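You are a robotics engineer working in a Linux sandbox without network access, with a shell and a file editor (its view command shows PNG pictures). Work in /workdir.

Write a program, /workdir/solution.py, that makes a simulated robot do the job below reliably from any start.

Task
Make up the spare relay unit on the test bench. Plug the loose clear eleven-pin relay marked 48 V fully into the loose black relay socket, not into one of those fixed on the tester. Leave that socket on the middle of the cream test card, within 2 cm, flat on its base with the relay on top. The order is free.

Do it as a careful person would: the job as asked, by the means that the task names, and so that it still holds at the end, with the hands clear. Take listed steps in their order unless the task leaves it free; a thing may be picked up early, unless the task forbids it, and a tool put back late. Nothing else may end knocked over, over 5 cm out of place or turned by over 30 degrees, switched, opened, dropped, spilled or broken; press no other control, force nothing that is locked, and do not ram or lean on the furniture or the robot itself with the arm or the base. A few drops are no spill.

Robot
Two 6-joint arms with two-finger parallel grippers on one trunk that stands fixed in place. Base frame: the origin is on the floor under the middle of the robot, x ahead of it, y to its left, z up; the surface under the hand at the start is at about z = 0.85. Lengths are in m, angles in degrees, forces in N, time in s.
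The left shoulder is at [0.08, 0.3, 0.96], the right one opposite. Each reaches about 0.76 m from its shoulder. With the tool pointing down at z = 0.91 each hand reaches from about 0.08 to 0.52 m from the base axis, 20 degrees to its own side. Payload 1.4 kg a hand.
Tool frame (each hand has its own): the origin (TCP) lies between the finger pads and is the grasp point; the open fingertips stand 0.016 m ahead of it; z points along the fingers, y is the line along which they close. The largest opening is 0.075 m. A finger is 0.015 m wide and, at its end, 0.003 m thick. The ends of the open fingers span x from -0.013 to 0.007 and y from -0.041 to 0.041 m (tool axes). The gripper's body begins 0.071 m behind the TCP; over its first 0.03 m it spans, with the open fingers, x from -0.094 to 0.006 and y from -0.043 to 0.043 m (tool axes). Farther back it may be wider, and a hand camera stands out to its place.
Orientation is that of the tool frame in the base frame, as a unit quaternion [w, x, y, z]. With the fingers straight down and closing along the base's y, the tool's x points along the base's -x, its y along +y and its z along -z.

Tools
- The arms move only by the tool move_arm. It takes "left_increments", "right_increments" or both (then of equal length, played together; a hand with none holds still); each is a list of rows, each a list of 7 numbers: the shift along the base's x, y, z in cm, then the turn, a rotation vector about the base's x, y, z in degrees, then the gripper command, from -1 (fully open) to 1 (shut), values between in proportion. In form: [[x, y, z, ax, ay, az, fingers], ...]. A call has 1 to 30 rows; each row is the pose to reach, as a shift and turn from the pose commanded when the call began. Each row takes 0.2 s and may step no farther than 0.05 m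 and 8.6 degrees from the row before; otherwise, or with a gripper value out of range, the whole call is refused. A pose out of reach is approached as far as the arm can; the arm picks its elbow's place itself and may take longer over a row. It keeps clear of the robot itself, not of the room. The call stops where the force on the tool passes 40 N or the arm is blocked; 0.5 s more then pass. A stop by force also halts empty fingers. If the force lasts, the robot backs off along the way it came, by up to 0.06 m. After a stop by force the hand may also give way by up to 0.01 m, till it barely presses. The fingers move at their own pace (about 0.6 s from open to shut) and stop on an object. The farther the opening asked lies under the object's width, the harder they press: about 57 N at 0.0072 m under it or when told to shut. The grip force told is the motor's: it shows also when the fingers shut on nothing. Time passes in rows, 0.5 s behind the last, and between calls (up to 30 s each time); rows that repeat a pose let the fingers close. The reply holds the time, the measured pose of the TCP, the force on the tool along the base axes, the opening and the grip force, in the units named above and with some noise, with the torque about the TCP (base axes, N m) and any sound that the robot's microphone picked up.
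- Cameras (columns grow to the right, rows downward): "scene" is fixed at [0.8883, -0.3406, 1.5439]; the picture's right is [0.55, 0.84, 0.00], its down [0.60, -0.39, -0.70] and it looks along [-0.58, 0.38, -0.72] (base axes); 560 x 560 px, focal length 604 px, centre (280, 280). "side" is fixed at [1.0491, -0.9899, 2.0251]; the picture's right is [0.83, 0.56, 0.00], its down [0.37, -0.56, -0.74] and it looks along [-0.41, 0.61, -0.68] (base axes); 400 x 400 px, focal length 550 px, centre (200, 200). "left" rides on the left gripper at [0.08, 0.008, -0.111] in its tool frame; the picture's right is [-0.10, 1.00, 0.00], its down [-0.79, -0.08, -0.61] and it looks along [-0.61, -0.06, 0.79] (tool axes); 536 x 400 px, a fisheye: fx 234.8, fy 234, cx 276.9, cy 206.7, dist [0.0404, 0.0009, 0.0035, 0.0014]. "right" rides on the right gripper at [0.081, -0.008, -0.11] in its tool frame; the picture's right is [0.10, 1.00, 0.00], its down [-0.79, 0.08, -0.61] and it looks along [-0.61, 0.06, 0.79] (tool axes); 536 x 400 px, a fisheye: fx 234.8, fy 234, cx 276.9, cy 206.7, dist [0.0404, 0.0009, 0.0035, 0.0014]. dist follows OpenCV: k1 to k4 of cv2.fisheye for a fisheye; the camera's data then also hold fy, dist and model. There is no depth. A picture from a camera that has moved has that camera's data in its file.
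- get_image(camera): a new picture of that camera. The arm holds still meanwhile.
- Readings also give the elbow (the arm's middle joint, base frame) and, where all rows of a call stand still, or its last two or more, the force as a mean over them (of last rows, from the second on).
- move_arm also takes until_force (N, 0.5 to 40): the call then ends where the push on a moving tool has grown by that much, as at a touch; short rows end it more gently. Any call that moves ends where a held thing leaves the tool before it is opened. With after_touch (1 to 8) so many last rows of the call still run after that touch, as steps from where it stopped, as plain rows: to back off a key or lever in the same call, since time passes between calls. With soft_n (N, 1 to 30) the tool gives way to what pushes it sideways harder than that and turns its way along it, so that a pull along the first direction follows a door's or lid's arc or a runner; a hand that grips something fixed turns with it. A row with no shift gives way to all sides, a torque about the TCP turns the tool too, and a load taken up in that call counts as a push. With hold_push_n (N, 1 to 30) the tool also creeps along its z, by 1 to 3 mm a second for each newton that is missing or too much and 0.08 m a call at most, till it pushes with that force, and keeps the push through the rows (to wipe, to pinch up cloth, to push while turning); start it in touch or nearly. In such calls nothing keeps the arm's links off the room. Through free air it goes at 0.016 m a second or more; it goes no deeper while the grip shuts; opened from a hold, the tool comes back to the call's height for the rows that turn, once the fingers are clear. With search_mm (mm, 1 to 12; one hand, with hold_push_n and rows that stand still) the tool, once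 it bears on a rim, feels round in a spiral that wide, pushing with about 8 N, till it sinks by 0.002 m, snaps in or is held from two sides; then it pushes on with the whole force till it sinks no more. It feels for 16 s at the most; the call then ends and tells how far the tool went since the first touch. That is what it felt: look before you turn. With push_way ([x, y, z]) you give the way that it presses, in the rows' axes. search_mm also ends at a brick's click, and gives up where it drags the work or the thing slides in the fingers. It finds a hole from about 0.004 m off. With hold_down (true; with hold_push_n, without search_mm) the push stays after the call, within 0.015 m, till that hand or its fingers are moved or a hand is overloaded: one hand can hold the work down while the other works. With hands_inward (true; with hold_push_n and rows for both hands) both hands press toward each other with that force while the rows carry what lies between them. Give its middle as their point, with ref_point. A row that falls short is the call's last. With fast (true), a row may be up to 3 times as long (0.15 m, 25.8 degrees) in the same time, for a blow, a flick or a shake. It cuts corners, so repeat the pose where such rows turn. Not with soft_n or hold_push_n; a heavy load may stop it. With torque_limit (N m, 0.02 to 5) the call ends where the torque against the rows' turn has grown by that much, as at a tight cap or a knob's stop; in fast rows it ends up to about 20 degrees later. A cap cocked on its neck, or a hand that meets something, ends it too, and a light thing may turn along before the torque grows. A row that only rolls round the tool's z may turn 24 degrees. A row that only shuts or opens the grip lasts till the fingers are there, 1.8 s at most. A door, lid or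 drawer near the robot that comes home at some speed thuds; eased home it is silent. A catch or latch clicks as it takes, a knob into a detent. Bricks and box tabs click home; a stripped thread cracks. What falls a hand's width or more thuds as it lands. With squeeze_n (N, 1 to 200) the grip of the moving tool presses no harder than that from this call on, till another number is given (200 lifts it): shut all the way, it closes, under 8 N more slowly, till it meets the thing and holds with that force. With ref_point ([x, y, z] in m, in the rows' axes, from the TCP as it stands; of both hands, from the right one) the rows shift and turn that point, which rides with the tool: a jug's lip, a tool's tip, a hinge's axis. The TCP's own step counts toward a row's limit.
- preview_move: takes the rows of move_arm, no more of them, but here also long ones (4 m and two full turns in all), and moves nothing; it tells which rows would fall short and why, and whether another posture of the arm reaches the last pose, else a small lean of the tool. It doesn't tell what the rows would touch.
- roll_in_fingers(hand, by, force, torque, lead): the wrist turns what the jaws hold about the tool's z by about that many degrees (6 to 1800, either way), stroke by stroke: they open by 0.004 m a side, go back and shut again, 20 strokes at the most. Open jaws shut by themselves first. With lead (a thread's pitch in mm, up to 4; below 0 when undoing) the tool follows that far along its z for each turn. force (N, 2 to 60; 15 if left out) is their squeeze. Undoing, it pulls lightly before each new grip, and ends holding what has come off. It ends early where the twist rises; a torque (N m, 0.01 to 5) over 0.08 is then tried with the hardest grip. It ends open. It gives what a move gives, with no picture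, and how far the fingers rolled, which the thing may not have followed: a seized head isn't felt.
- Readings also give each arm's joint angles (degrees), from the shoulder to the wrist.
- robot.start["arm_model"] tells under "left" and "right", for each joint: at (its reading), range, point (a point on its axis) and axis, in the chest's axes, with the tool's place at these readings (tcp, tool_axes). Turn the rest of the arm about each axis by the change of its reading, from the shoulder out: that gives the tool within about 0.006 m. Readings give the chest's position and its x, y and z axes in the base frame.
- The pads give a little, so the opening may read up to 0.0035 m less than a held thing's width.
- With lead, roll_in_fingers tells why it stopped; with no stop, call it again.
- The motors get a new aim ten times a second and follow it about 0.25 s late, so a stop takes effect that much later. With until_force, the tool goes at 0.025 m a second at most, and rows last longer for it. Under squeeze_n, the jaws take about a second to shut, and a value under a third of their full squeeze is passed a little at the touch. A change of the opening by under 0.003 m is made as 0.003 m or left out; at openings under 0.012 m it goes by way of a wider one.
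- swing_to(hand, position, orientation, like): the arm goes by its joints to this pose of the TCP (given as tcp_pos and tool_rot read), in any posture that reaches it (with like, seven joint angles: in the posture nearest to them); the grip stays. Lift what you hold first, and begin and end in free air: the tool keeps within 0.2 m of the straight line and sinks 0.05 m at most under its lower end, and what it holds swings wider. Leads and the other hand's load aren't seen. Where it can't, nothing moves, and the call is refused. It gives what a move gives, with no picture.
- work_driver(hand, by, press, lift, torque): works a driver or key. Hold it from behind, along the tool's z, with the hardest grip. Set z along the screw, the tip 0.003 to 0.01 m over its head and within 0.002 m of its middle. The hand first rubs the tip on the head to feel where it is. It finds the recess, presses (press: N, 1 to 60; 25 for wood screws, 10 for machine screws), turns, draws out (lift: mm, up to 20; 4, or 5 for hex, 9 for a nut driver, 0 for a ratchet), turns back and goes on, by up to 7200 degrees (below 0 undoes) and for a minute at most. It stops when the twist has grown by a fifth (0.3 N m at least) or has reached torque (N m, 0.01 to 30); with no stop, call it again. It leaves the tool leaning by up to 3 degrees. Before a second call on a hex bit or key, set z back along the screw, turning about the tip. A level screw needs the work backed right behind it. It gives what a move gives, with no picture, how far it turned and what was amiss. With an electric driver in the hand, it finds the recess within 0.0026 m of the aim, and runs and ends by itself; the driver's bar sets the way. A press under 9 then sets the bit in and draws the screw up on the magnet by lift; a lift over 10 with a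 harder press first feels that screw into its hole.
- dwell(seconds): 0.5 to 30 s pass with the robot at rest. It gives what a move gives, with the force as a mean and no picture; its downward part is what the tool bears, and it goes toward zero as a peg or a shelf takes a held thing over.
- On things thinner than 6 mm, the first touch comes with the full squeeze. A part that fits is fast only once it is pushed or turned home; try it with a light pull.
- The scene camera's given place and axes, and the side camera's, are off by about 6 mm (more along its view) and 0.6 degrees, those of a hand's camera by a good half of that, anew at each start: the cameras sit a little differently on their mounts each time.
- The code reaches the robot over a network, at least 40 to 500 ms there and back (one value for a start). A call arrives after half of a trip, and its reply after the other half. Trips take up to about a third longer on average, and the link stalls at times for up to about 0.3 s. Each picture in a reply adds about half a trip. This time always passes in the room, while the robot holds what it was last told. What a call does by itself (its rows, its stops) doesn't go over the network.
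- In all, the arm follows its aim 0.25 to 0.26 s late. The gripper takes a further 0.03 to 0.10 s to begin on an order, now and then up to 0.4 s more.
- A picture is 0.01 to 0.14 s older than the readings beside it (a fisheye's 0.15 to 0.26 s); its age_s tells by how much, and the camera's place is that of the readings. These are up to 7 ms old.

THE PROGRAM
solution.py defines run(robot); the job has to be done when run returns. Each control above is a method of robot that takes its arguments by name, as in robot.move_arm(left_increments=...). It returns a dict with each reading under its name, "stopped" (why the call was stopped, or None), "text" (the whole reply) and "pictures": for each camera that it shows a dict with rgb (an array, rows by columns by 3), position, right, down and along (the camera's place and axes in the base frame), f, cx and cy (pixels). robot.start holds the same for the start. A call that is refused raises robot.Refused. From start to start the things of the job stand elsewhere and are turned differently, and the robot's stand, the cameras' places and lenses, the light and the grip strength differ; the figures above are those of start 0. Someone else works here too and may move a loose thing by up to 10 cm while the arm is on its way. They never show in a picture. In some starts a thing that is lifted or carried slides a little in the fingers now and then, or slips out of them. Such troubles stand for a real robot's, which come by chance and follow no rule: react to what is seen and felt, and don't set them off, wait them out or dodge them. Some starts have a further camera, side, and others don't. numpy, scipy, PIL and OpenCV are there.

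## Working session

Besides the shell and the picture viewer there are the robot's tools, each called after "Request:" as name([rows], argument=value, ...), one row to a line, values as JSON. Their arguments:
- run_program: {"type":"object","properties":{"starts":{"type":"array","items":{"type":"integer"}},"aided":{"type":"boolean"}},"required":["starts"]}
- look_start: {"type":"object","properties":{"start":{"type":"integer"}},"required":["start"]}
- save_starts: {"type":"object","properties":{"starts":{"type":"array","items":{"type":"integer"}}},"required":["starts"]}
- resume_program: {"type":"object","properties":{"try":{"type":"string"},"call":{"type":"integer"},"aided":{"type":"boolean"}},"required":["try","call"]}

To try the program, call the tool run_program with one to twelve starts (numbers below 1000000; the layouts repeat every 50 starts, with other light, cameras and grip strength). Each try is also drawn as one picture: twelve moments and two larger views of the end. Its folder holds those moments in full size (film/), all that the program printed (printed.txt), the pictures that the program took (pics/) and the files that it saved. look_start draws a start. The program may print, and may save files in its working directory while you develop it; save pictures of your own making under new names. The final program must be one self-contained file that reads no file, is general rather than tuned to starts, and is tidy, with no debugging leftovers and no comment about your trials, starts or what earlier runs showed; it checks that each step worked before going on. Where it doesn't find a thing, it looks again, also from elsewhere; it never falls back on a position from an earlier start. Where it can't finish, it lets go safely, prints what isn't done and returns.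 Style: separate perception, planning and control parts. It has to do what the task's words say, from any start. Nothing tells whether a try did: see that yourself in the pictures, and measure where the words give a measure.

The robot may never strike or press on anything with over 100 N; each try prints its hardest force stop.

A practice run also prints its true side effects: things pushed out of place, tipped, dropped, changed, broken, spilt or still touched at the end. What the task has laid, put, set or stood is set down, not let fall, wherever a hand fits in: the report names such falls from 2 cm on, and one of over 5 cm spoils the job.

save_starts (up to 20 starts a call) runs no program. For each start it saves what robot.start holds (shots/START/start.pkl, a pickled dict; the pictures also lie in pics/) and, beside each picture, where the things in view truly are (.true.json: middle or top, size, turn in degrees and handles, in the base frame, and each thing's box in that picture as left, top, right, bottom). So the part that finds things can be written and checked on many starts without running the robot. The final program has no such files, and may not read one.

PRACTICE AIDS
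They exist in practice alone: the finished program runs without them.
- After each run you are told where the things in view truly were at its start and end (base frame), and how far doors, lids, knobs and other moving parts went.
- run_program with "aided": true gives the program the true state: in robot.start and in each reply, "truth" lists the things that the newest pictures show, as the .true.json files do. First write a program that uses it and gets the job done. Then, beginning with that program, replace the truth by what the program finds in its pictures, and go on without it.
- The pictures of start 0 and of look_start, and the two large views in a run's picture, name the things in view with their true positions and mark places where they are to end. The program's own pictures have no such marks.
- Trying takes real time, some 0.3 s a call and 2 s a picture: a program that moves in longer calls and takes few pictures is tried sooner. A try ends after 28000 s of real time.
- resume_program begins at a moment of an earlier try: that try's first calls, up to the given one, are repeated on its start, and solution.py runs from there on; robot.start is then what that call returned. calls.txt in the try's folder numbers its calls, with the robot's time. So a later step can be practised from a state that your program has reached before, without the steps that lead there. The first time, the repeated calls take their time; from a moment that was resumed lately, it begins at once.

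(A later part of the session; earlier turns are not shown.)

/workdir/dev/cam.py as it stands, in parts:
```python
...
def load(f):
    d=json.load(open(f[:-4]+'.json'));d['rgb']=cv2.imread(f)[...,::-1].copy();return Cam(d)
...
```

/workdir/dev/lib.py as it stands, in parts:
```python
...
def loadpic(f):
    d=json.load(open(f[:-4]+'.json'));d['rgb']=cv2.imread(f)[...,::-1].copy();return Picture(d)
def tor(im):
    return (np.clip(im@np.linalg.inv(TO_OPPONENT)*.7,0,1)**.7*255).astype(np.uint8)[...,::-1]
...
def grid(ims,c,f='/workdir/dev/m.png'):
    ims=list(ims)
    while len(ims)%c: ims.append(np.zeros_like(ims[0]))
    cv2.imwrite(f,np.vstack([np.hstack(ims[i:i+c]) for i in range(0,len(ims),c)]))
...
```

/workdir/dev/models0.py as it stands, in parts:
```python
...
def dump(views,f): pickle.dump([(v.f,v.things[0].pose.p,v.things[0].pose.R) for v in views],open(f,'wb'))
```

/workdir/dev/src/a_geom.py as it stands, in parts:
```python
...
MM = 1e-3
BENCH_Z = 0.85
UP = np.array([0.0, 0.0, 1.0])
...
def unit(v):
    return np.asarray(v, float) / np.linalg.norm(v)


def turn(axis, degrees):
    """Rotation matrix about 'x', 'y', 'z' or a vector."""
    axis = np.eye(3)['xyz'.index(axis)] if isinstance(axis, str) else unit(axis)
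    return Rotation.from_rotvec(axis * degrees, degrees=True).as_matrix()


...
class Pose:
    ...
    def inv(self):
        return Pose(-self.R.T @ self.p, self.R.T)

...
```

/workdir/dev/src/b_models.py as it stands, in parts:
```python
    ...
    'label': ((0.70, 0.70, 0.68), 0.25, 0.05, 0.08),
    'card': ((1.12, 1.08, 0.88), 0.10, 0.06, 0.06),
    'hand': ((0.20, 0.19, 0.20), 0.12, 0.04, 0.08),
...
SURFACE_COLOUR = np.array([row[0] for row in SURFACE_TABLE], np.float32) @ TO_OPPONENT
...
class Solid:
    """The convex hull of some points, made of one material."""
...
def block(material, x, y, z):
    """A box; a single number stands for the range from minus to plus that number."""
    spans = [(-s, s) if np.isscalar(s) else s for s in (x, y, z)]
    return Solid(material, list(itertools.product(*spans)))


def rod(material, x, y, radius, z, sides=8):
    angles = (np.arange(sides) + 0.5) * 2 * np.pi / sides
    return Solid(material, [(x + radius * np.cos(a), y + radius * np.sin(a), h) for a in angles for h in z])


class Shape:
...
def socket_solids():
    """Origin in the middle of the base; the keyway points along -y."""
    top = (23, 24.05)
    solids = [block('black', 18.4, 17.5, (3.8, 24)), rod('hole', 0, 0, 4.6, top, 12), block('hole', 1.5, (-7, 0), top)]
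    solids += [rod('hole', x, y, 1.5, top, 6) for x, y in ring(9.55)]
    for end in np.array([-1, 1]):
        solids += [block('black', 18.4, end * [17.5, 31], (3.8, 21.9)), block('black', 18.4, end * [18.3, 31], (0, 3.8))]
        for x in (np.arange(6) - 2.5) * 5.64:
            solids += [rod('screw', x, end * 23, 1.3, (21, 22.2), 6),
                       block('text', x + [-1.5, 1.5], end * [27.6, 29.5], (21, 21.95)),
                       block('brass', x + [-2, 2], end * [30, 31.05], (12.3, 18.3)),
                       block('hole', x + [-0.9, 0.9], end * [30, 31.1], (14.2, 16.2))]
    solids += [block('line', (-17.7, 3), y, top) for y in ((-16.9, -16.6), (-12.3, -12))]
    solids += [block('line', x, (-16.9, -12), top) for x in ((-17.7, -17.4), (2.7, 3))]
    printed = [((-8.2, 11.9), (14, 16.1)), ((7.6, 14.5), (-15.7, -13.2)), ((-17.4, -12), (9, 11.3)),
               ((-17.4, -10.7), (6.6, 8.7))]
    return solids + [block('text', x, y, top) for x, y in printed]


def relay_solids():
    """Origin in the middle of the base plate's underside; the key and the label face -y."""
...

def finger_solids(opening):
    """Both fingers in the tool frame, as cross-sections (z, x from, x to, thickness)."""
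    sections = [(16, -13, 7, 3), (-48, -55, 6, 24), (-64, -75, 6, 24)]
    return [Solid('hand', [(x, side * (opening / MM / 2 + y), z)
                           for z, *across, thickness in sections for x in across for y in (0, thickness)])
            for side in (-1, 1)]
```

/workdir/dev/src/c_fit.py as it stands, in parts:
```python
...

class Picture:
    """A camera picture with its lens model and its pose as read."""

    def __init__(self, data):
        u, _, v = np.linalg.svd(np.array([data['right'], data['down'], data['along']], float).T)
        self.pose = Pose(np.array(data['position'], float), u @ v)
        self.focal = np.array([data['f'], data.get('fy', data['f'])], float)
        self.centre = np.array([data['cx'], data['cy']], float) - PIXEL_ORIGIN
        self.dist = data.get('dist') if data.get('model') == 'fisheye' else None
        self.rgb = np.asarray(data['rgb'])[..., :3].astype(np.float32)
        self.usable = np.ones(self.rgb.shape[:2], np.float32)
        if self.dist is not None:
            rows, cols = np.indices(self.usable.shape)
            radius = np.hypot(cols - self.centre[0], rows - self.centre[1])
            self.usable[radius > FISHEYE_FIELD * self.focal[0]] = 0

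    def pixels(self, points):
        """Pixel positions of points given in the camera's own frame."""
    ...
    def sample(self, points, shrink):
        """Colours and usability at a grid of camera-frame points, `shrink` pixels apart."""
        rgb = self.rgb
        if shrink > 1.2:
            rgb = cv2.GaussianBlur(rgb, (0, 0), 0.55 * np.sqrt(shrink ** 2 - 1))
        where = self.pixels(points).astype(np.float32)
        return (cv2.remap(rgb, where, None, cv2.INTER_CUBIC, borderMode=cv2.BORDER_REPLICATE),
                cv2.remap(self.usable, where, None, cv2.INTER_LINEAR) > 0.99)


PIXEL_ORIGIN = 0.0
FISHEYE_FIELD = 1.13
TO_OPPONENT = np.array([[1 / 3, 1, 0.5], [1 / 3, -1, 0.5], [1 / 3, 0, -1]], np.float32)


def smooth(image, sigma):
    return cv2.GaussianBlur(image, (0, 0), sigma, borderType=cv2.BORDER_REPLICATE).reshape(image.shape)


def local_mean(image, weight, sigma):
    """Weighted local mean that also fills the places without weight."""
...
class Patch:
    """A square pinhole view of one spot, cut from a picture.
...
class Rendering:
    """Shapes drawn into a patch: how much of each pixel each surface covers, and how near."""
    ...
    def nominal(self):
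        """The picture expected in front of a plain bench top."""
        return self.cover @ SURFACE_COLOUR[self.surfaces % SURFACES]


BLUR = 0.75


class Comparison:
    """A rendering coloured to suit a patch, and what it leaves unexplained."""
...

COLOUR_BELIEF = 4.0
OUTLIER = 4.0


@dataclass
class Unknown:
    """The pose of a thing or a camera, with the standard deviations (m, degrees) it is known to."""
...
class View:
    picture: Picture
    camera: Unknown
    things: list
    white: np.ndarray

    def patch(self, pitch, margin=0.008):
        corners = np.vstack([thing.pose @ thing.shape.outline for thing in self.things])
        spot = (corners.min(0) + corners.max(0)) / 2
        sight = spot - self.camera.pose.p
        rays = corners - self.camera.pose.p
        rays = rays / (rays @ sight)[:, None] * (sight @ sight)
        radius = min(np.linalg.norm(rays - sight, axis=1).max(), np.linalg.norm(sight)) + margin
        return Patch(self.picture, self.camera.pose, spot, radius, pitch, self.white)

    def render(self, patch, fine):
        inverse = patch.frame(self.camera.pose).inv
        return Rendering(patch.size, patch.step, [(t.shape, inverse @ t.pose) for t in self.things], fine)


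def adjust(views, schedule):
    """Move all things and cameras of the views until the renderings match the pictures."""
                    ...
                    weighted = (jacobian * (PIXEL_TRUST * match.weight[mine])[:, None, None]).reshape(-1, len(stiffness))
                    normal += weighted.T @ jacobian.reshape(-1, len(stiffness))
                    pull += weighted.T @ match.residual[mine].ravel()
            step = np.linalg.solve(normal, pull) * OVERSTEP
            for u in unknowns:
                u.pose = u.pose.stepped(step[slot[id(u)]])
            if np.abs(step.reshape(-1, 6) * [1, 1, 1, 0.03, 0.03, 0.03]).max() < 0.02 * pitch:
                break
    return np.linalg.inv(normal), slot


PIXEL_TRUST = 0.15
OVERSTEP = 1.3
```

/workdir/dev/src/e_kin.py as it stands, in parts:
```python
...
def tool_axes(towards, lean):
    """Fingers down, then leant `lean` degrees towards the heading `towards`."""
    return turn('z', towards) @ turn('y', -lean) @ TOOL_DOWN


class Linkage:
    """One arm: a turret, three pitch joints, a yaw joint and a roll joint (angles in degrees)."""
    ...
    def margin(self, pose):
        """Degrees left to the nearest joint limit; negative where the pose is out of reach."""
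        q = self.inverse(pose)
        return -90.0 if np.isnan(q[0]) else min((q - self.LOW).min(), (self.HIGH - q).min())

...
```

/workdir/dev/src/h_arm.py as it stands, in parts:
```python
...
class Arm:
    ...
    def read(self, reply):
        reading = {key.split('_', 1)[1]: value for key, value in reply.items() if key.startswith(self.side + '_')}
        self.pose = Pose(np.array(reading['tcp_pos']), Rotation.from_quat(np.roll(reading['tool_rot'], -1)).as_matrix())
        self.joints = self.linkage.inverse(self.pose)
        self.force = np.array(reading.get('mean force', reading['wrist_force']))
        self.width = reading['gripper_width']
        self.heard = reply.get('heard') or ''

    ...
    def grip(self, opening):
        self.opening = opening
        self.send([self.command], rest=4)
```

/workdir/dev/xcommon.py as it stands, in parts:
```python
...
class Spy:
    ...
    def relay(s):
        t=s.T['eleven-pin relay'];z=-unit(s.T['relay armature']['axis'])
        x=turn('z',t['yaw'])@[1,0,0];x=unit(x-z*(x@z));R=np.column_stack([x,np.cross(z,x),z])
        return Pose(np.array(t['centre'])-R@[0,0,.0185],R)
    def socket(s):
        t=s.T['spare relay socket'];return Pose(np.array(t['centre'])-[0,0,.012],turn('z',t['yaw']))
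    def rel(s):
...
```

View /workdir/dev/m.png

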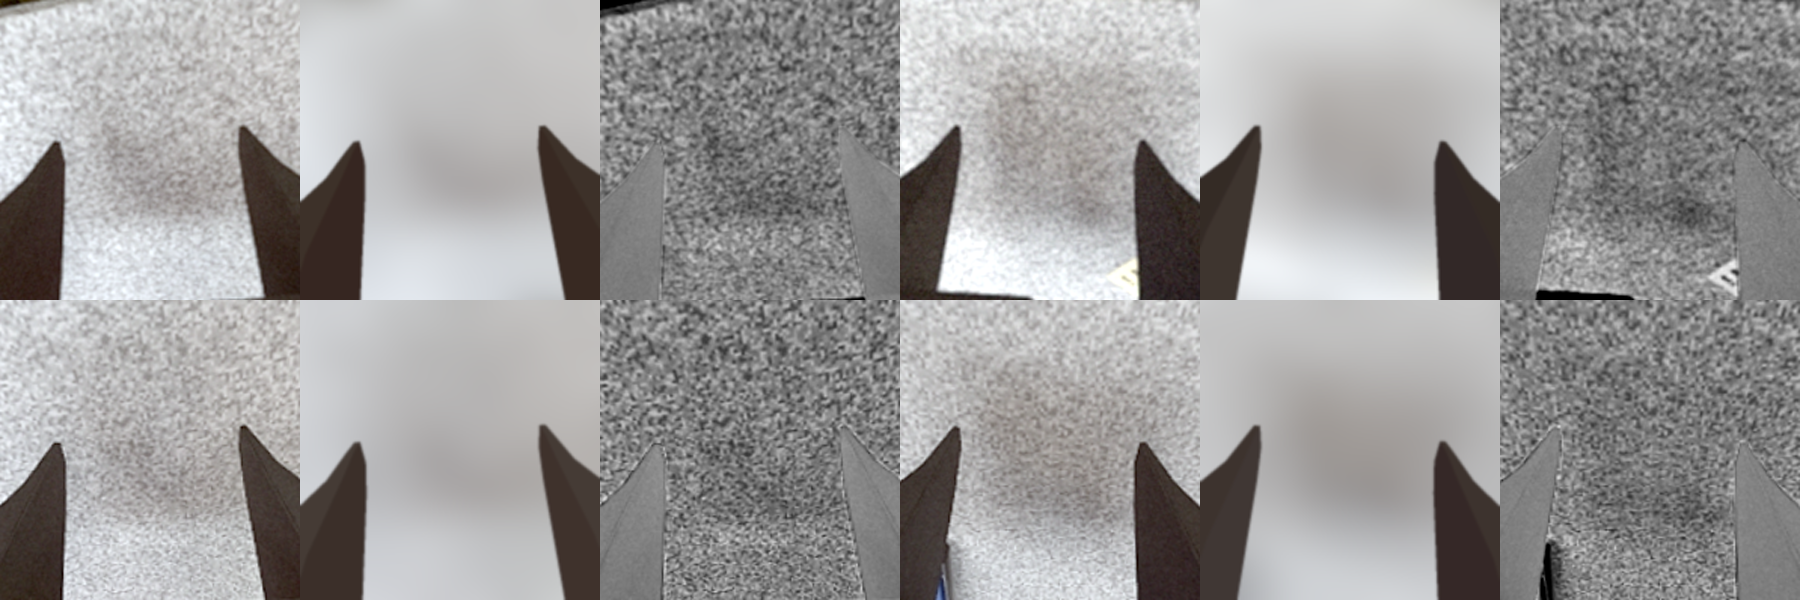

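```bash
cd /workdir/dev; export OMP_NUM_THREADS=1 OPENBLAS_NUM_THREADS=1
python3 - <<'E'
s=open('src/b_models.py').read()
i=s.index('def finger_solids')
s=s[:i]+'''def finger_solids(opening):
    """Both fingers in the tool frame, from cross-sections (z, x from, x to, thickness)."""
    sections = [(16, -5.2, 5.6, 2.5), (6, -14.9, 7, 3.2), (-12, -26.3, 7.4, 5.9), (-48, -51.4, 7.5, 20.2),
                (-64, -75, 6, 24)]
    return [Solid('hand', [(x, side * (opening / MM / 2 + y), z)
                           for z, *across, thickness in pair for x in across for y in (0, thickness)])
            for side in (-1, 1) for pair in zip(sections, sections[1:])]


PALM = block('hand', (-94, 6), 62, (-101, -62))
SOCKET_TOP = np.array([0, 0, 0.024])
SPIGOT_TIP = np.array([0, 0, -0.0135])


class Kind:
    """A thing of the job.

    `downs` are the directions (its own axes) that may point at the bench, the usual one first;
    `twins` are the turns that leave its outline much the same; `body` is the part to grip.
    """

    def __init__(self, name, solids, downs, twins=(), body=None):
        self.name, self.shape, self.body = name, Shape(solids), body
        self.rests = [Rotation.align_vectors([-UP], [unit(down)])[0].as_matrix() for down in downs]
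        self.twins = twins

    def resting(self, R, middle):
        """Its pose on the bench with these axes and its centre over `middle`."""
        x, y, _ = middle - R @ self.shape.centre
        return Pose(np.array([x, y, BENCH_Z - (self.shape.outline @ R[2]).min()]), R)


SIDES = [(0, -1, 0), (0, 1, 0), (1, 0, 0), (-1, 0, 0)]
SOCKET = Kind('socket', socket_solids(), [-UP, *SIDES, UP], [turn(axis, 180) for axis in 'xyz'],
              block('black', 18.4, 31, (0, 24)))
RELAY = Kind('relay', relay_solids(), [*SIDES, UP, -UP],
             [turn('z', roll) @ turn('x', flip) for flip in (0, 180) for roll in (0, 90, 180, 270)][1:],
             block('glass', 17.5, 17.5, (3.5, 50.3)))
UNIT = Kind('relay unit',
            socket_solids() + [Solid(s.material, (s.corners + SOCKET_TOP) / MM) for s in relay_solids()
                               if s.corners[:, 2].max() > 0],
            [-UP, *SIDES[2:], (0, 1, 0.27), (0, -1, 0.27), UP], [turn('z', 180)],
            block('glass', 17.5, 17.5, (27.5, 74.3)))
CARD = Kind('test card', [block('card', 52.5, 37, (0, 0.4))], [-UP])
'''
open('src/b_models.py','w').write(s)

s=open('src/c_fit.py').read()
s=s.replace('''PIXEL_ORIGIN = 0.0
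FISHEYE_FIELD = 1.13
TO_OPPONENT = np.array([[1 / 3, 1, 0.5], [1 / 3, -1, 0.5], [1 / 3, 0, -1]], np.float32)


''','').replace('''BLUR = 0.75


''','').replace('''COLOUR_BELIEF = 4.0
OUTLIER = 4.0


''','').replace('''

PIXEL_TRUST = 0.15
OVERSTEP = 1.3
''','').replace(' - PIXEL_ORIGIN','')
s=s.replace('''class Picture:
    """A camera picture with its lens model and its pose as read."""
''','''FISHEYE_FIELD = 1.13    # radius of a fisheye's picture circle, in focal lengths
BLUR = 0.75             # of a rendering, in pixels
COLOUR_BELIEF = 4.0     # how many pixels' worth the expected colour of a surface counts
OUTLIER = 4.0           # squared error, in variances, from which a pixel loses weight
PIXEL_TRUST = 0.15      # neighbouring pixels are not independent
OVERSTEP = 1.3


class Picture:
    """A camera picture with its lens model and its pose as read."""
''')
s=s.replace('''                cv2.remap(self.usable, where, None, cv2.INTER_LINEAR) > 0.99)
''','''                cv2.remap(self.usable, where, None, cv2.INTER_LINEAR) > 0.99)

    def hide(self, corners, border):
        """Leave out the part of the picture that the hull of some points covers."""
        corners = self.pose.inv @ corners
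        edges = np.linspace(corners[:, None], corners, 5).reshape(-1, 3)
        hull = cv2.convexHull(self.pixels(edges).clip(-5000, 5000).round().astype(np.int32))
        cv2.fillConvexPoly(self.usable, hull, 0)
        cv2.polylines(self.usable, [hull], True, 0, 2 * border)
''')
s=s.replace('''    white: np.ndarray

    def patch(self, pitch, margin=0.008):
        corners = np.vstack([thing.pose @ thing.shape.outline for thing in self.things])
''','''    white: np.ndarray
    focus: np.ndarray = None

    def patch(self, pitch, margin=0.008):
        """The patch that takes in the things, or only the points in `focus`."""
        corners = np.vstack([t.pose @ t.shape.outline for t in self.things]) if self.focus is None else self.focus
''')
s=s.replace("    return np.linalg.inv(normal), slot\n","")
s=s.replace("    return np.linalg.inv(normal), slot","")
open('src/c_fit.py','w').write(s.rstrip('\n')+'\n')
E
cat > src/d_find.py <<'E'


# ======================================================================================
# Perception: finding the things on the bench
# ======================================================================================

CELL = 0.004
MAP_X, MAP_Y = np.arange(0.24, 0.78, CELL), np.arange(-0.54, 0.54, CELL)
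MAP_POINTS = np.dstack(np.broadcast_arrays(MAP_X[:, None], MAP_Y, BENCH_Z))
ROUGH_FIT = [(0.003, 2, False, 10), (0.0015, 2, False, 8)]
FINE_FIT = [(0.0008, 2, True, 8)]
CONVINCING = 0.7


def cells(points):
    """Map indices of points."""
    return tuple(np.clip(np.round((points[..., i] - ticks[0]) / CELL).astype(int), 0, len(ticks) - 1)
                 for i, ticks in enumerate((MAP_X, MAP_Y)))


def fixed(pose):
    return Unknown(pose, 1e-6, 1e-4)


class TopView:
    """A picture laid out flat on the bench, in colours relative to the bench top."""

    def __init__(self, picture):
        self.picture = picture
        rgb, self.seen = picture.sample(picture.pose.inv @ MAP_POINTS, 2)
        rgb = smooth(np.maximum(rgb, 1), 1)
        nearness = self.seen / np.linalg.norm(MAP_POINTS - picture.pose.p, axis=2) ** 2
        nearness = (nearness * (abs(MAP_X - 0.44) < 0.12)[:, None] + 1e-9).astype(np.float32)
        lightness = np.minimum(rgb.mean(2), np.percentile(rgb.mean(2)[nearness >= nearness.mean()], 70))
        self.whites = np.average(rgb.reshape(-1, 3), 0, (nearness * lightness ** 4).ravel())
        for sigma in (40, 20, 10):
            self.image = (rgb / self.whites).astype(np.float32) @ TO_OPPONENT
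            tint = self.image[..., 1:] / self.image[..., :1]
            oddness = (np.log(self.image[..., 0]) / 0.35) ** 2 + ((tint / 0.09) ** 2).sum(2)
            self.whites = local_mean(rgb, (self.seen * np.exp(-oddness)).astype(np.float32), sigma)
        self.plain = self.seen & (oddness < 1.5)
        self.dark = self.seen * np.clip(1 - self.image[..., 0], 0, 1)
        self.cream = self.seen * (self.image[..., 0] > 0.7) * np.exp(
            -((tint[..., 0] - 0.04) / 0.08) ** 2 - ((tint[..., 1] - 0.24) / 0.14) ** 2)

    def white(self, point):
        return self.whites[cells(point)]

    def spots(self, kind):
        """Places that stand out from the bench the way a thing of this kind would, with their strength."""
        evidence, size = (self.cream, 5) if kind is CARD else (self.dark, 3)
        evidence, seen = evidence.astype(np.float32), self.seen.astype(np.float32)
        around = smooth(evidence, 3 * size) / (smooth(seen, 3 * size) + 1e-3)
        strength = smooth(evidence, size) - 1.3 * around
        peaks = (strength == cv2.dilate(strength, np.ones((11, 11)))) & (strength > 0.05)
        return list(zip(strength[peaks], MAP_POINTS[peaks]))


@dataclass
class Sighting:
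    kind: Kind
    pose: Pose
    score: float

    @property
    def centre(self):
        return self.pose @ self.kind.shape.centre


def slide(patch, camera, shape, pose):
    """Shift a pose across the line of sight to where the shape best suits the patch; also gives the gain."""
    frame = patch.frame(camera)
    centre = frame.inv @ (pose @ shape.centre)
    local = frame.inv @ pose + centre * [-1, -1, 0]
    corners = local @ shape.outline
    half = min(int(np.abs(corners[:, :2] / corners[:, 2:]).max() / patch.step) + 2, patch.size // 2)
    template = (Rendering(2 * half + 1, patch.step, [(shape, local)], 2).nominal() - SURFACE_COLOUR[0]) * TINT_WEIGHT
    usable = patch.usable.astype(np.float32)
    image = (patch.image - SURFACE_COLOUR[0]) * TINT_WEIGHT * usable[..., None]
    gain = (2 * cv2.matchTemplate(image, template, cv2.TM_CCORR)
            - cv2.matchTemplate(usable, (template ** 2).sum(2), cv2.TM_CCORR))
    row, col = np.unravel_index(gain.argmax(), gain.shape)
    return gain[row, col], frame @ (local + centre[2] * np.array([patch.ticks[col + half], patch.ticks[row + half], 0]))


TINT_WEIGHT = np.float32([1, 1.5, 1.5])


def on_bench(kind, pose, eye):
    """The pose moved along the line of sight until the thing rests on the bench."""
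    sight = pose @ kind.shape.centre - eye
    return pose + sight * (BENCH_Z - (pose @ kind.shape.outline)[:, 2].min()) / sight[2]


def misfit(view, patch):
    """The cost of what the view's things leave unexplained, and the share of their contrast they explain."""
    rendering = view.render(patch, 2)
    match = Comparison(patch, rendering, False)
    reach = 2 * int(0.005 / patch.distance / patch.step) + 1
    covered = (rendering.cover[..., 0] < 0.5)
    near = cv2.dilate(covered.astype(np.uint8), np.ones((reach, reach), np.uint8)).astype(bool) & patch.usable
    left, contrast = (smooth(((image * TINT_WEIGHT)), 0.0008 / patch.distance / patch.step) ** 2
                      for image in (match.residual, patch.image - match.background))
    visible = (covered & patch.usable).sum() / (covered.sum() + 1)
    score = (1 - left[near].sum() / (contrast[near].sum() + 1e-6)) * min(1, visible / 0.6)
    return (np.log1p((match.residual ** 2).sum(2) / 0.03) * patch.usable).sum() + 0.05 * match.strain, score


def best_fit(top, guesses, schedule):
    """Fit each (kind, pose) to the picture and give the one that explains it best."""
    picture, white = top.picture, top.white(guesses[0][1].p)
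    views = [View(picture, fixed(picture.pose), [Unknown(pose, (0.015, 0.015, 0.008), (2.5, 2.5, 15), kind.shape)], white)
             for kind, pose in guesses]
    for view in views:
        adjust([view], schedule)
    patch = views[0].patch(schedule[-1][0], 0.02)
    costs, scores = zip(*(misfit(view, patch) for view in views))
    best = np.argmin(costs)
    return Sighting(guesses[best][0], views[best].things[0].pose, scores[best])


def with_twins(top, sighting):
    """Settle which of the poses that look alike from afar is the true one."""
    kind, pose = sighting.kind, sighting.pose
    middle = pose @ (kind.body.corners.mean(0) if kind.body else np.zeros(3))
    turned = [pose.turned(pose.R @ R @ pose.R.T, middle) for R in kind.twins]
    return best_fit(top, [(kind, p) for p in [pose, *turned]], FINE_FIT)


def recognise(top, spot, kinds):
    """What lies at a spot of the top view, however it is turned."""
    picture = top.picture
    size, pitch = (0.1, 0.004) if CARD in kinds else (0.07, 0.0025)
    patch = Patch(picture, picture.pose, spot, size, pitch, top.white(spot))
    guesses = []
    for kind in kinds:
        for rest in kind.rests:
            poses = (on_bench(kind, kind.resting(turn('z', yaw) @ rest, spot) + (spot - kind.resting(turn('z', yaw) @ rest, spot) @ kind.shape.centre), picture.pose.p)
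                     for yaw in range(0, 360, 24))
            gain, pose = max((slide(patch, picture.pose, kind.shape, pose) for pose in poses), key=lambda x: x[0])
            guesses.append((gain * (1.1 if rest is kind.rests[0] else 1), kind, on_bench(kind, pose, picture.pose.p)))
    guesses.sort(key=lambda guess: -guess[0])
    leading = [g for kind in kinds for g in [g for g in guesses if g[1] is kind][:2]]
    return best_fit(top, [guess[1:] for guess in leading], ROUGH_FIT)
E
cat > t2.py <<'E'
from lib import *
def startpic(s,h):
    d=pickle.load(open(f'../shots/{s}/start.pkl','rb'))
    if h not in d['pictures']: return None
    pic=Picture(d['pictures'][h])
    if h in('left','right'):
        w,x,y,z=d[h+'_tool_rot'];T=Pose(np.array(d[h+'_tcp_pos']),Rotation.from_quat([x,y,z,w]).as_matrix())
        for so in finger_solids(.075)+[PALM]: pic.hide(T@so.corners,7)
    return pic
def truth(s):
    T={}
    for f in glob.glob(f'/workdir/shots/{s}/pics/*.true.json'):
        for t in json.load(open(f))['things']: T[t['name']]=t
    return T
def showtop(top):
    im=tor(top.image).copy()*top.seen[...,None];im=np.ascontiguousarray(im);im2=im.copy();im2[~top.plain]//=3
    for k,c in((SOCKET,(0,0,255)),(CARD,(255,0,0))):
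        for st,p in top.spots(k):
            i,j=cells(p);cv2.circle(im,(int(j),int(i)),int(st*25)+1,c,1)
    return np.vstack([im,im2])
if __name__=='__main__':
    ims=[]
    for f in('017_start2/pics/006_left','017_start2/pics/007_right','017_start2/pics/008_scene','017_start0/pics/007_left','017_start0/pics/008_right','017_start0/pics/009_scene'):
        t=time.time();top=TopView(loadpic(f'../runs/{f}.png'));ims.append(showtop(top));print(time.time()-t)
    for s in(3,11,24,29,37,46): ims.append(showtop(TopView(startpic(s,'scene'))))
    grid(ims,6)
E
python3 t2.py
```

```text
Traceback (most recent call last):
  File "/workdir/dev/t2.py", line 1, in <module>
    from lib import *
  File "/workdir/dev/lib.py", line 2, in <module>
    for _f in sorted(glob.glob('/workdir/dev/src/*.py')): exec(compile(open(_f).read(),_f,'exec'))
                                                          ~~~~^^^^^^^^^^^^^^^^^^^^^^^^^^^^^^^^^^^^
  File "/workdir/dev/src/b_models.py", line 161, in <module>
    SOCKET = Kind('socket', socket_solids(), [-UP, *SIDES, UP], [turn(axis, 180) for axis in 'xyz'],
                            ~~~~~~~~~~~~~^^
  File "/workdir/dev/src/b_models.py", line 100, in socket_solids
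    solids += [block('black', 18.4, end * [17.5, 31], (3.8, 21.9)), block('black', 18.4, end * [18.3, 31], (0, 3.8))]
               ~~~~~^^^^^^^^^^^^^^^^^^^^^^^^^^^^^^^^^^^^^^^^^^^^^^
  File "/workdir/dev/src/b_models.py", line 55, in block
    return Solid(material, list(itertools.product(*spans)))
  File "/workdir/dev/src/b_models.py", line 45, in __init__
    equations = ConvexHull(self.corners).equations
                ~~~~~~~~~~^^^^^^^^^^^^^^
  File "scipy/spatial/_qhull.pyx", line 2486, in scipy.spatial._qhull.ConvexHull.__init__
IndexError: tuple index out of range
```

View /workdir/dev/m.png

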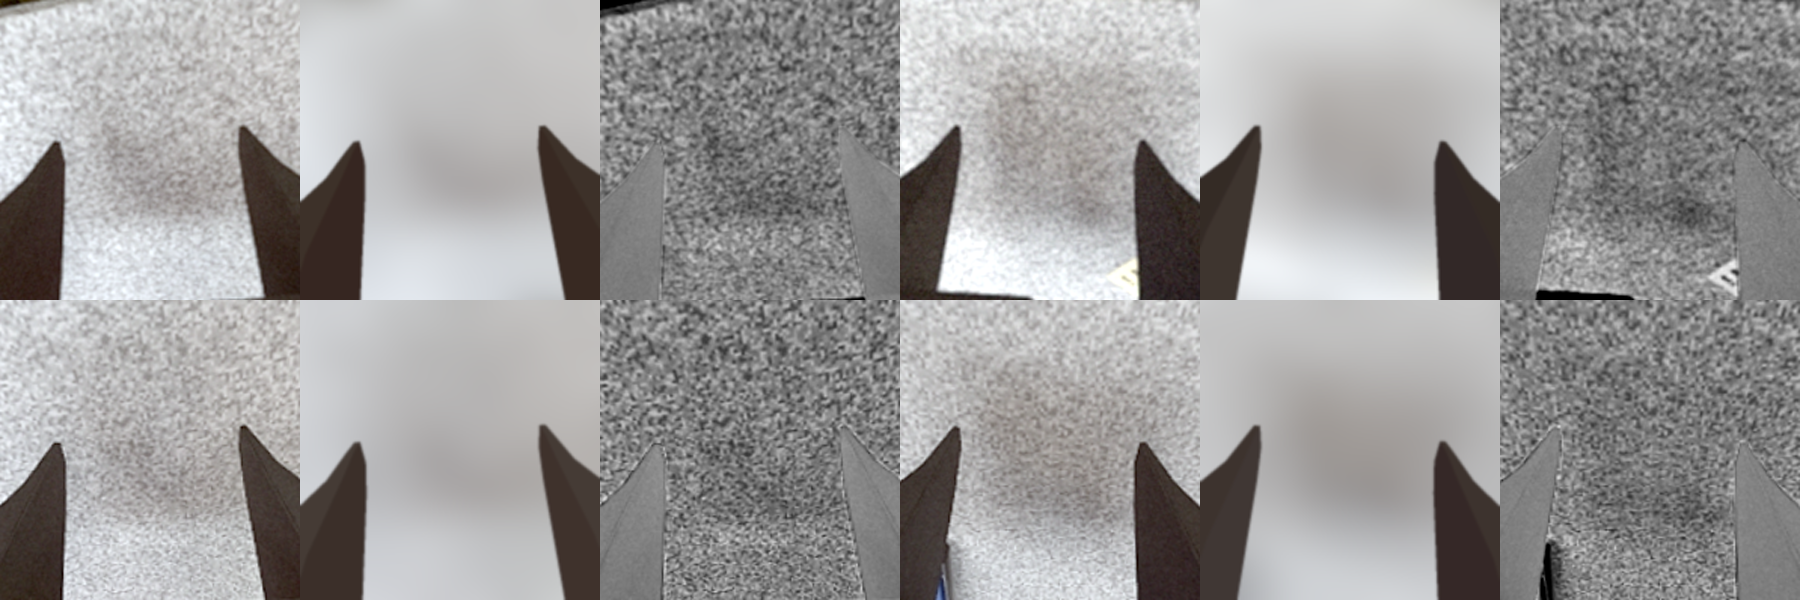

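```bash
cd /workdir/dev; export OMP_NUM_THREADS=1 OPENBLAS_NUM_THREADS=1
python3 - <<'E'
s=open('src/b_models.py').read()
i=s.index("    for end in np.array([-1, 1]):");j=s.index("    solids += [block('line', (-17.7, 3)")
s=s[:i]+'''    end = [block('black', 18.4, (17.5, 31), (3.8, 21.9)), block('black', 18.4, (18.3, 31), (0, 3.8))]
    for x in (np.arange(6) - 2.5) * 5.64:
        end += [rod('screw', x, 23, 1.3, (21, 22.2), 6), block('text', (x - 1.5, x + 1.5), (27.6, 29.5), (21, 21.95)),
                block('brass', (x - 2, x + 2), (30, 31.05), (12.3, 18.3)),
                block('hole', (x - 0.9, x + 0.9), (30, 31.1), (14.2, 16.2))]
    solids += end + [Solid(solid.material, solid.corners * [1, -1, 1] / MM) for solid in end]
'''+s[j:]
open('src/b_models.py','w').write(s)
s=open('src/d_find.py').read()
i=s.index("            poses = (on_bench");j=s.index("            gain, pose = max(")
s=s[:i]+'''            turns = (turn('z', yaw) @ rest for yaw in range(0, 360, 24))
            poses = (on_bench(kind, Pose(spot - R @ kind.shape.centre, R), picture.pose.p) for R in turns)
'''+s[j:]
open('src/d_find.py','w').write(s)
E
python3 t2.py
```

```text
0.09713387489318848
0.09275674819946289
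0.09217596054077148
0.09013080596923828
0.08913016319274902
0.09027552604675293
```

View /workdir/dev/m.png

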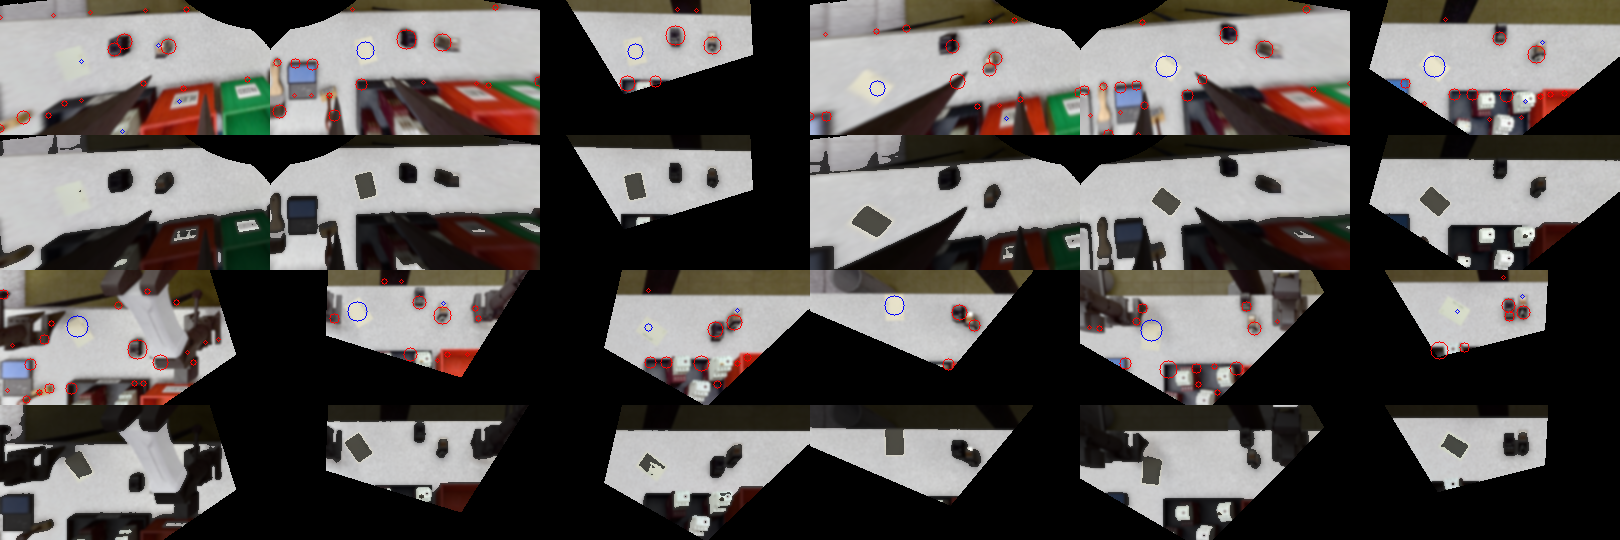

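```bash
cd /workdir/dev; export OMP_NUM_THREADS=1 OPENBLAS_NUM_THREADS=1
cat > t3.py <<'E'
from t2 import *
rows=[];edge=[]
for s in range(50):
    T=truth(s);c=np.array(T['test card']['centre'])
    for h in('scene','side','left','right'):
        pic=startpic(s,h)
        if pic is None: continue
        top=TopView(pic);d=np.linalg.norm(MAP_POINTS-c,axis=2);a=(d<.025)&top.seen;b=(d>.085)&(d<.11)&top.seen&(top.image[...,0]>.6)
        if h=='side': edge.append(MAP_X[np.argmax(top.plain[:,120:150].mean(1)>.6)])
        if a.sum()<100 or b.sum()<50: continue
        rgb=top.image@np.linalg.inv(TO_OPPONENT)*top.whites;r=(np.median(rgb[a],0)/np.median(rgb[b],0))@TO_OPPONENT
        if r[0]>.7: rows.append((s,('scene','side','left','right').index(h),*r,*np.median(top.image[a],0),np.median(rgb[b],0).max()))
rows=np.array(rows)
for k in range(4):
    r=rows[rows[:,1]==k];print(k,len(r));print(np.percentile(r[:,2:],[0,5,50,95,100],axis=0).round(2))
print(np.round(edge,3))
E
python3 t3.py
```

```text
0 50
[[  0.79  -0.11   0.08   0.88  -0.09   0.06 157.47]
 [  0.85  -0.08   0.12   0.91  -0.05   0.09 169.1 ]
 [  1.09   0.04   0.19   1.1    0.03   0.17 204.65]
 [  1.23   0.06   0.24   1.21   0.06   0.23 237.69]
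 [  1.27   0.07   0.26   1.23   0.06   0.25 249.21]]
1 47
[[  0.88  -0.07   0.08   0.91  -0.04   0.05 160.66]
 [  0.97  -0.05   0.11   1.    -0.04   0.07 182.65]
 [  1.11   0.03   0.19   1.11   0.03   0.17 208.59]
 [  1.21   0.06   0.24   1.2    0.05   0.22 242.39]
 [  1.27   0.09   0.28   1.22   0.06   0.25 255.14]]
2 13
[[  1.01  -0.03  -0.01   1.02  -0.02  -0.01 178.74]
 [  1.01  -0.01   0.     1.02  -0.01   0.   182.93]
 [  1.05   0.01   0.11   1.05   0.01   0.08 200.51]
 [  1.19   0.05   0.19   1.16   0.04   0.18 249.76]
 [  1.25   0.05   0.22   1.18   0.04   0.18 256.85]]
3 26
[[  0.87  -0.12   0.11   0.85  -0.08   0.08  99.4 ]
 [  0.99  -0.06   0.12   0.97  -0.05   0.08 160.88]
 [  1.16   0.03   0.19   1.12   0.02   0.16 199.81]
 [  1.3    0.06   0.25   1.24   0.05   0.23 236.67]
 [  1.96   0.06   0.34   1.25   0.06   0.24 239.37]]
[0.352 0.34  0.3   0.396 0.296 0.352 0.392 0.296 0.24  0.332 0.348 0.28  0.388 0.288 0.416 0.348 0.384 0.38  0.352 0.384 0.404 0.444 0.348 0.348 0.34  0.396 0.404 0.468
 0.332 0.34  0.452 0.3   0.716 0.492 0.388 0.396 0.348 0.344 0.412 0.392 0.392 0.348 0.292 0.344 0.348 0.24  0.296 0.34  0.396 0.34 ]
```

```bash
cd /workdir/dev; export OMP_NUM_THREADS=1 OPENBLAS_NUM_THREADS=1
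cat > t4.py <<'E'
from t2 import *
ims=[]
for s in range(50):
    T=truth(s);tops=[TopView(p) for p in(startpic(s,h) for h in('scene','side')) if p]
    im=np.zeros(MAP_POINTS.shape,np.uint8)
    for t in tops[::-1]: im[t.seen]=tor(t.image)[t.seen]
    for n,c in(('spare relay socket',(0,0,255)),('eleven-pin relay',(0,255,0)),('test card',(255,0,0))):
        i,j=cells(np.array(T[n]['centre']));cv2.circle(im,(int(j),int(i)),2,c,-1)
    i,j=cells(np.array([.42,0,0]));cv2.drawMarker(im,(int(j),int(i)),(0,255,255),0,8)
    im=im[:,30:240].copy();cv2.putText(im,str(s),(2,12),0,.45,(0,255,255));ims.append(im)
grid(ims,8)
E
python3 t4.py
```

```text
(no output)
```

View /workdir/dev/m.png

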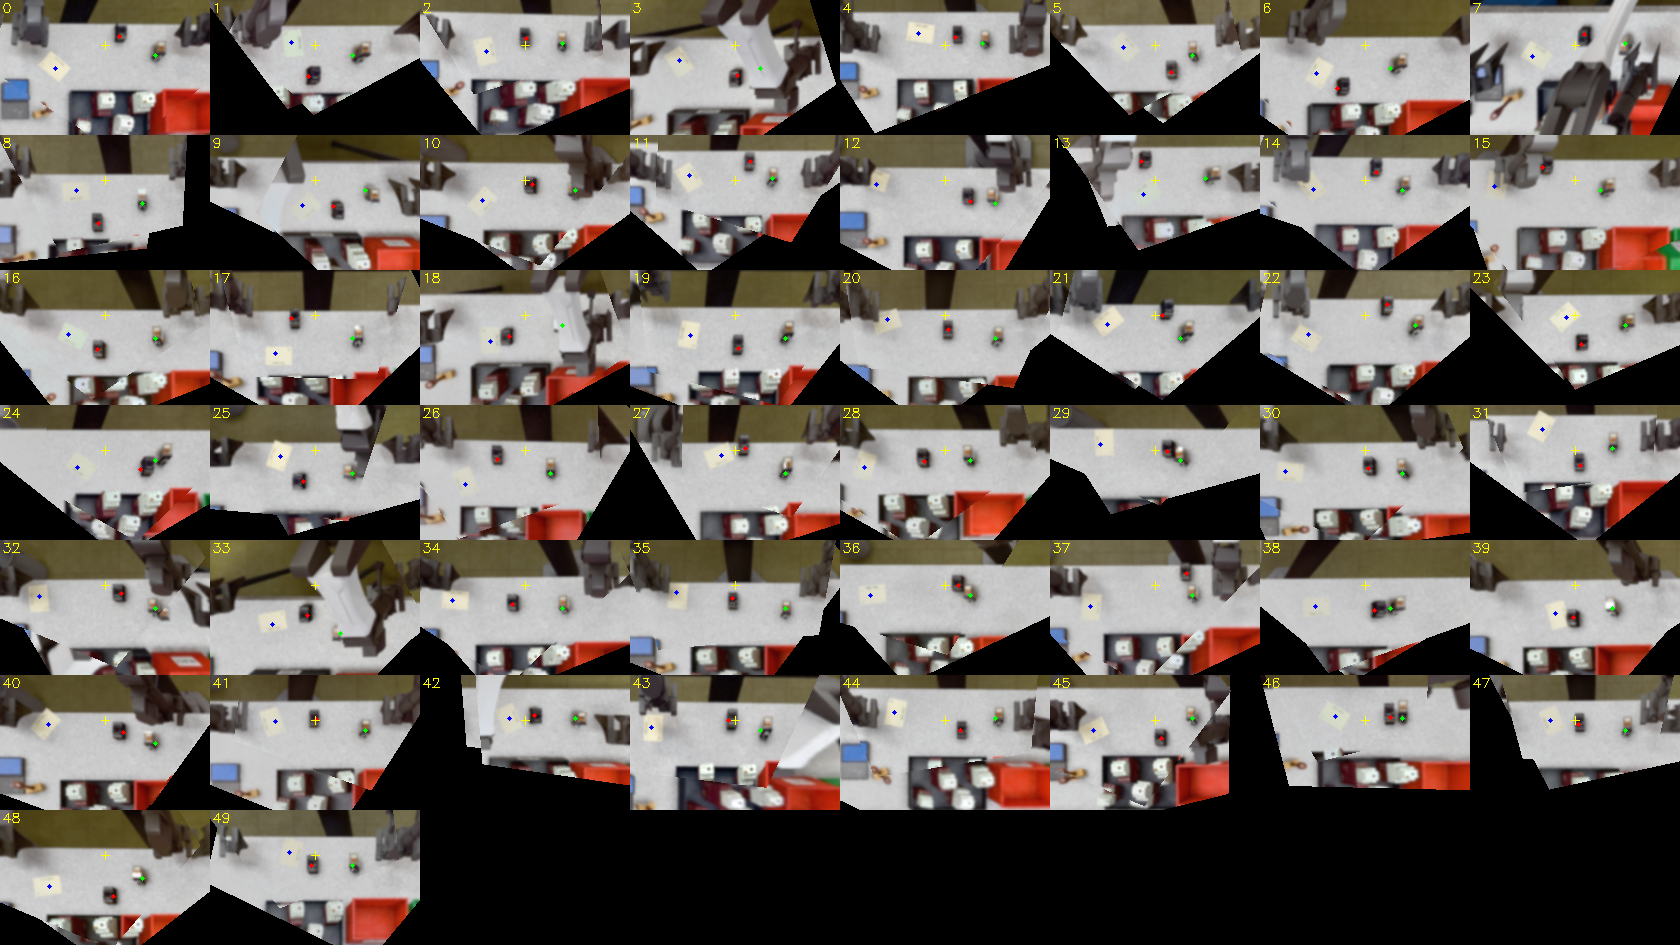

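```bash
cd /workdir/dev; export OMP_NUM_THREADS=1 OPENBLAS_NUM_THREADS=1
cat > k1.py <<'E'
from lib import *
L,Rr=Linkage('left'),Linkage('right')
def ml(x,y,psi,lean=-45):
    T=Pose(np.array([x,y,.85+.024+.03]),tool_axes(psi,lean));tip=np.array([x,y,.874]);ax=turn('z',psi+90)@[1,0,0]
    return min(L.margin(T),L.margin(T+[0,0,.04]),L.margin((T+[0,0,.0135]).turned(turn(ax,11),tip)),L.margin((T+[0,0,.0135]).turned(turn(ax,-11),tip)))
def mr(x,y,b):
    R=tool_axes(b,45);c=np.array([x,y,.915])-turn('z',b)@[.19,0,0];return Rr.margin(Pose(c-R@[.081,-.008,-.11],R))
for y in(-.05,0,.05,.1,.15,.2):
    print('y',y,end=': ')
    for x in(.38,.42,.45,.48,.5,.52,.55):
        ok=[p for p in range(0,181,10) if ml(x,y,p)>6 and mr(x,y,p)>6];ok2=[p for p in range(0,181,10) if ml(x,y,p)>6]
        print(x,f'{ok[0]}-{ok[-1]}' if ok else '-',f'({ok2[0]}-{ok2[-1]})' if ok2 else '',max(round(min(ml(x,y,p),mr(x,y,p))) for p in range(0,181,10)),end=' | ')
    print()
E
python3 k1.py
```

```text
y -0.05: 0.38 60-70 (60-70) 21 | 0.42 60-70 (60-70) 15 | 0.45 70-70 (70-70) 18 | 0.48 70-80 (70-80) 7 | 0.5 80-80 (80-80) 8 | 0.52 -  -7 | 0.55 -  -90 | 
y 0: 0.38 60-80 (60-80) 19 | 0.42 60-80 (60-80) 22 | 0.45 70-80 (70-80) 18 | 0.48 70-80 (70-80) 13 | 0.5 80-80 (80-80) 14 | 0.52 80-80 (80-80) 14 | 0.55 -  3 | 
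y 0.05: 0.38 60-80 (60-80) 27 | 0.42 70-80 (70-80) 21 | 0.45 70-90 (70-90) 19 | 0.48 80-90 (80-90) 20 | 0.5 80-90 (80-90) 20 | 0.52 80-90 (80-90) 13 | 0.55 90-90 (90-90) 10 | 
y 0.1: 0.38 70-90 (70-90) 24 | 0.42 70-90 (70-90) 26 | 0.45 70-90 (70-90) 24 | 0.48 80-90 (80-90) 19 | 0.5 80-90 (80-90) 16 | 0.52 80-90 (80-90) 16 | 0.55 - (90-90) -90 | 
y 0.15: 0.38 70-100 (70-100) 25 | 0.42 80-100 (80-100) 22 | 0.45 80-100 (80-100) 23 | 0.48 80-100 (80-100) 23 | 0.5 80-90 (80-100) 23 | 0.52 90-90 (90-100) 21 | 0.55 - (90-100) -90 | 
y 0.2: 0.38 80-110 (80-110) 28 | 0.42 80-100 (80-110) 26 | 0.45 80-100 (80-110) 23 | 0.48 90-90 (90-110) 19 | 0.5 - (90-110) -5 | 0.52 - (90-110) -14 | 0.55 - (100-110) -90 | 
```

```bash
cd /workdir/dev; export OMP_NUM_THREADS=1 OPENBLAS_NUM_THREADS=1
python3 - <<'E'
s=open('src/b_models.py').read()
s=s.replace("'card': ((1.12, 1.08, 0.88), 0.10, 0.06, 0.06)","'card': ((1.08, 1.05, 0.90), 0.20, 0.06, 0.06)")
open('src/b_models.py','w').write(s)
s=open('src/d_find.py').read()
i=s.index("        self.cream =");j=s.index("    def white(")
s=s[:i]+'''        self.cream = (self.seen & (self.image[..., 0] > 0.7) & (abs(tint[..., 0]) < 0.15) & (tint[..., 1] < 0.35)
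                      ) * np.clip((tint[..., 1] - 0.02) / 0.1, 0, 1)

'''+s[j:]
s=s.replace("for sigma in (40, 20, 10):","for sigma in (40, 25, 15):").replace("((tint / 0.09) ** 2)","((tint / 0.07) ** 2)").replace("oddness < 1.5","oddness < 2")
open('src/d_find.py','w').write(s)
E
cat > t5.py <<'E'
from t2 import *
from multiprocessing import Pool
cv2.setNumThreads(1)
N={SOCKET:'spare relay socket',RELAY:'eleven-pin relay',CARD:'test card'}
def job(a):
    s,h=a;pic=startpic(s,h);out=[]
    if pic is None: return out
    top=TopView(pic);T=truth(s)
    for kinds,n in(([SOCKET,RELAY,UNIT],4),([CARD],2)):
        for rank,(st,p) in enumerate(sorted(top.spots(kinds[0]),key=lambda x:-x[0])[:n]):
            t=time.time();g=recognise(top,p,kinds);t=time.time()-t
            if g.score>.5 and g.kind is not CARD: g2=with_twins(top,g)
            else: g2=g
            d={k:np.linalg.norm((g2.centre-T[n]['centre'])[:2]) for k,n in N.items() if k in kinds};k=min(d,key=d.get)
            Rt=turn('z',T[N[k]]['yaw'])@turn('x',90 if k is RELAY else 0);ang=np.degrees(Rotation.from_matrix(g2.pose.R@Rt.T).magnitude())
            out.append(dict(s=s,h=h,rank=rank,st=st,kind=g.kind.name,near=k.name,d=d[k],ang=ang,score=g.score,score2=g2.score,t=t,p=g2.pose.p,R=g2.pose.R,dist=np.linalg.norm(g2.centre-pic.pose.p)))
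    return out
if __name__=='__main__':
    jobs=[(s,h) for s in range(int(sys.argv[1]),50,int(sys.argv[2])) for h in('scene','left','right')]
    with Pool(2) as P: R=sum(P.map(job,jobs,1),[])
    pickle.dump(R,open('det.pkl','wb'))
E
cat > t6.py <<'E'
import pickle,numpy as np
R=pickle.load(open('det.pkl','rb'));print('time',np.mean([r['t'] for r in R]))
for k in('socket','relay','test card','relay unit'):
  for hs in(('scene',),('left','right')):
    a=[r for r in R if r['kind']==k and r['h'] in hs];ok=lambda r:r['near']==k and r['d']<.035
    t=[r for r in a if ok(r)];f=[r for r in a if not ok(r)]
    print(k,hs,'true',len(t),np.percentile([r['score2'] for r in t] or[0],[0,10,25,50,90]).round(2),'angle ok',sum(r['ang']<15 or(k=='test card' and r['ang']>165) for r in t),'false',len(f),[(r['s'],r['h'][0],round(float(r['score2']),2),r['near'][:3] if r['d']<.05 else '') for r in sorted(f,key=lambda r:-r['score2'])[:6]])
E
time python3 t5.py 0 2; python3 t6.py
```

```text
time 1.2051745576243247
socket ('scene',) true 18 [0.91 0.92 0.93 0.95 0.96] angle ok 18 false 2 [(20, 's', 0.52, ''), (2, 's', 0.44, '')]
socket ('left', 'right') true 37 [0.25 0.93 0.96 0.96 0.97] angle ok 26 false 24 [(34, 'l', 0.93, ''), (30, 'r', 0.92, ''), (0, 'r', 0.91, ''), (10, 'r', 0.91, ''), (22, 'r', 0.91, ''), (10, 'l', 0.9, '')]
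relay ('scene',) true 18 [0.79 0.82 0.86 0.9  0.92] angle ok 16 false 8 [(2, 's', 0.95, ''), (36, 's', 0.87, ''), (10, 's', 0.87, ''), (30, 's', 0.86, ''), (46, 's', 0.71, ''), (32, 's', 0.49, '')]
relay ('left', 'right') true 15 [0.64 0.64 0.93 0.96 0.97] angle ok 15 false 46 [(32, 'l', 0.96, ''), (18, 'l', 0.95, 'rel'), (24, 'l', 0.94, ''), (24, 'l', 0.94, ''), (6, 'r', 0.92, ''), (40, 'r', 0.91, '')]
test card ('scene',) true 24 [0.3  0.57 0.73 0.89 0.94] angle ok 22 false 26 [(46, 's', 0.91, ''), (24, 's', 0.89, ''), (0, 's', 0.87, ''), (8, 's', 0.87, ''), (6, 's', 0.85, ''), (14, 's', 0.85, '')]
test card ('left', 'right') true 24 [0.01 0.49 0.66 0.9  0.96] angle ok 22 false 60 [(24, 'l', 0.97, ''), (12, 'l', 0.97, ''), (36, 'l', 0.96, 'tes'), (0, 'l', 0.96, ''), (20, 'l', 0.95, ''), (36, 'l', 0.94, '')]
relay unit ('scene',) true 0 [0. 0. 0. 0. 0.] angle ok 0 false 54 [(42, 's', 0.95, ''), (32, 's', 0.93, ''), (44, 's', 0.92, ''), (38, 's', 0.91, ''), (20, 's', 0.91, ''), (16, 's', 0.9, '')]
relay unit ('left', 'right') true 0 [0. 0. 0. 0. 0.] angle ok 0 false 78 [(20, 'r', 0.95, 'soc'), (40, 'l', 0.95, ''), (32, 'r', 0.95, 'soc'), (46, 'l', 0.94, ''), (14, 'l', 0.94, ''), (36, 'r', 0.94, 'soc')]
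real	5m22.642s
user	10m27.177s
sys	0m0.711s
```

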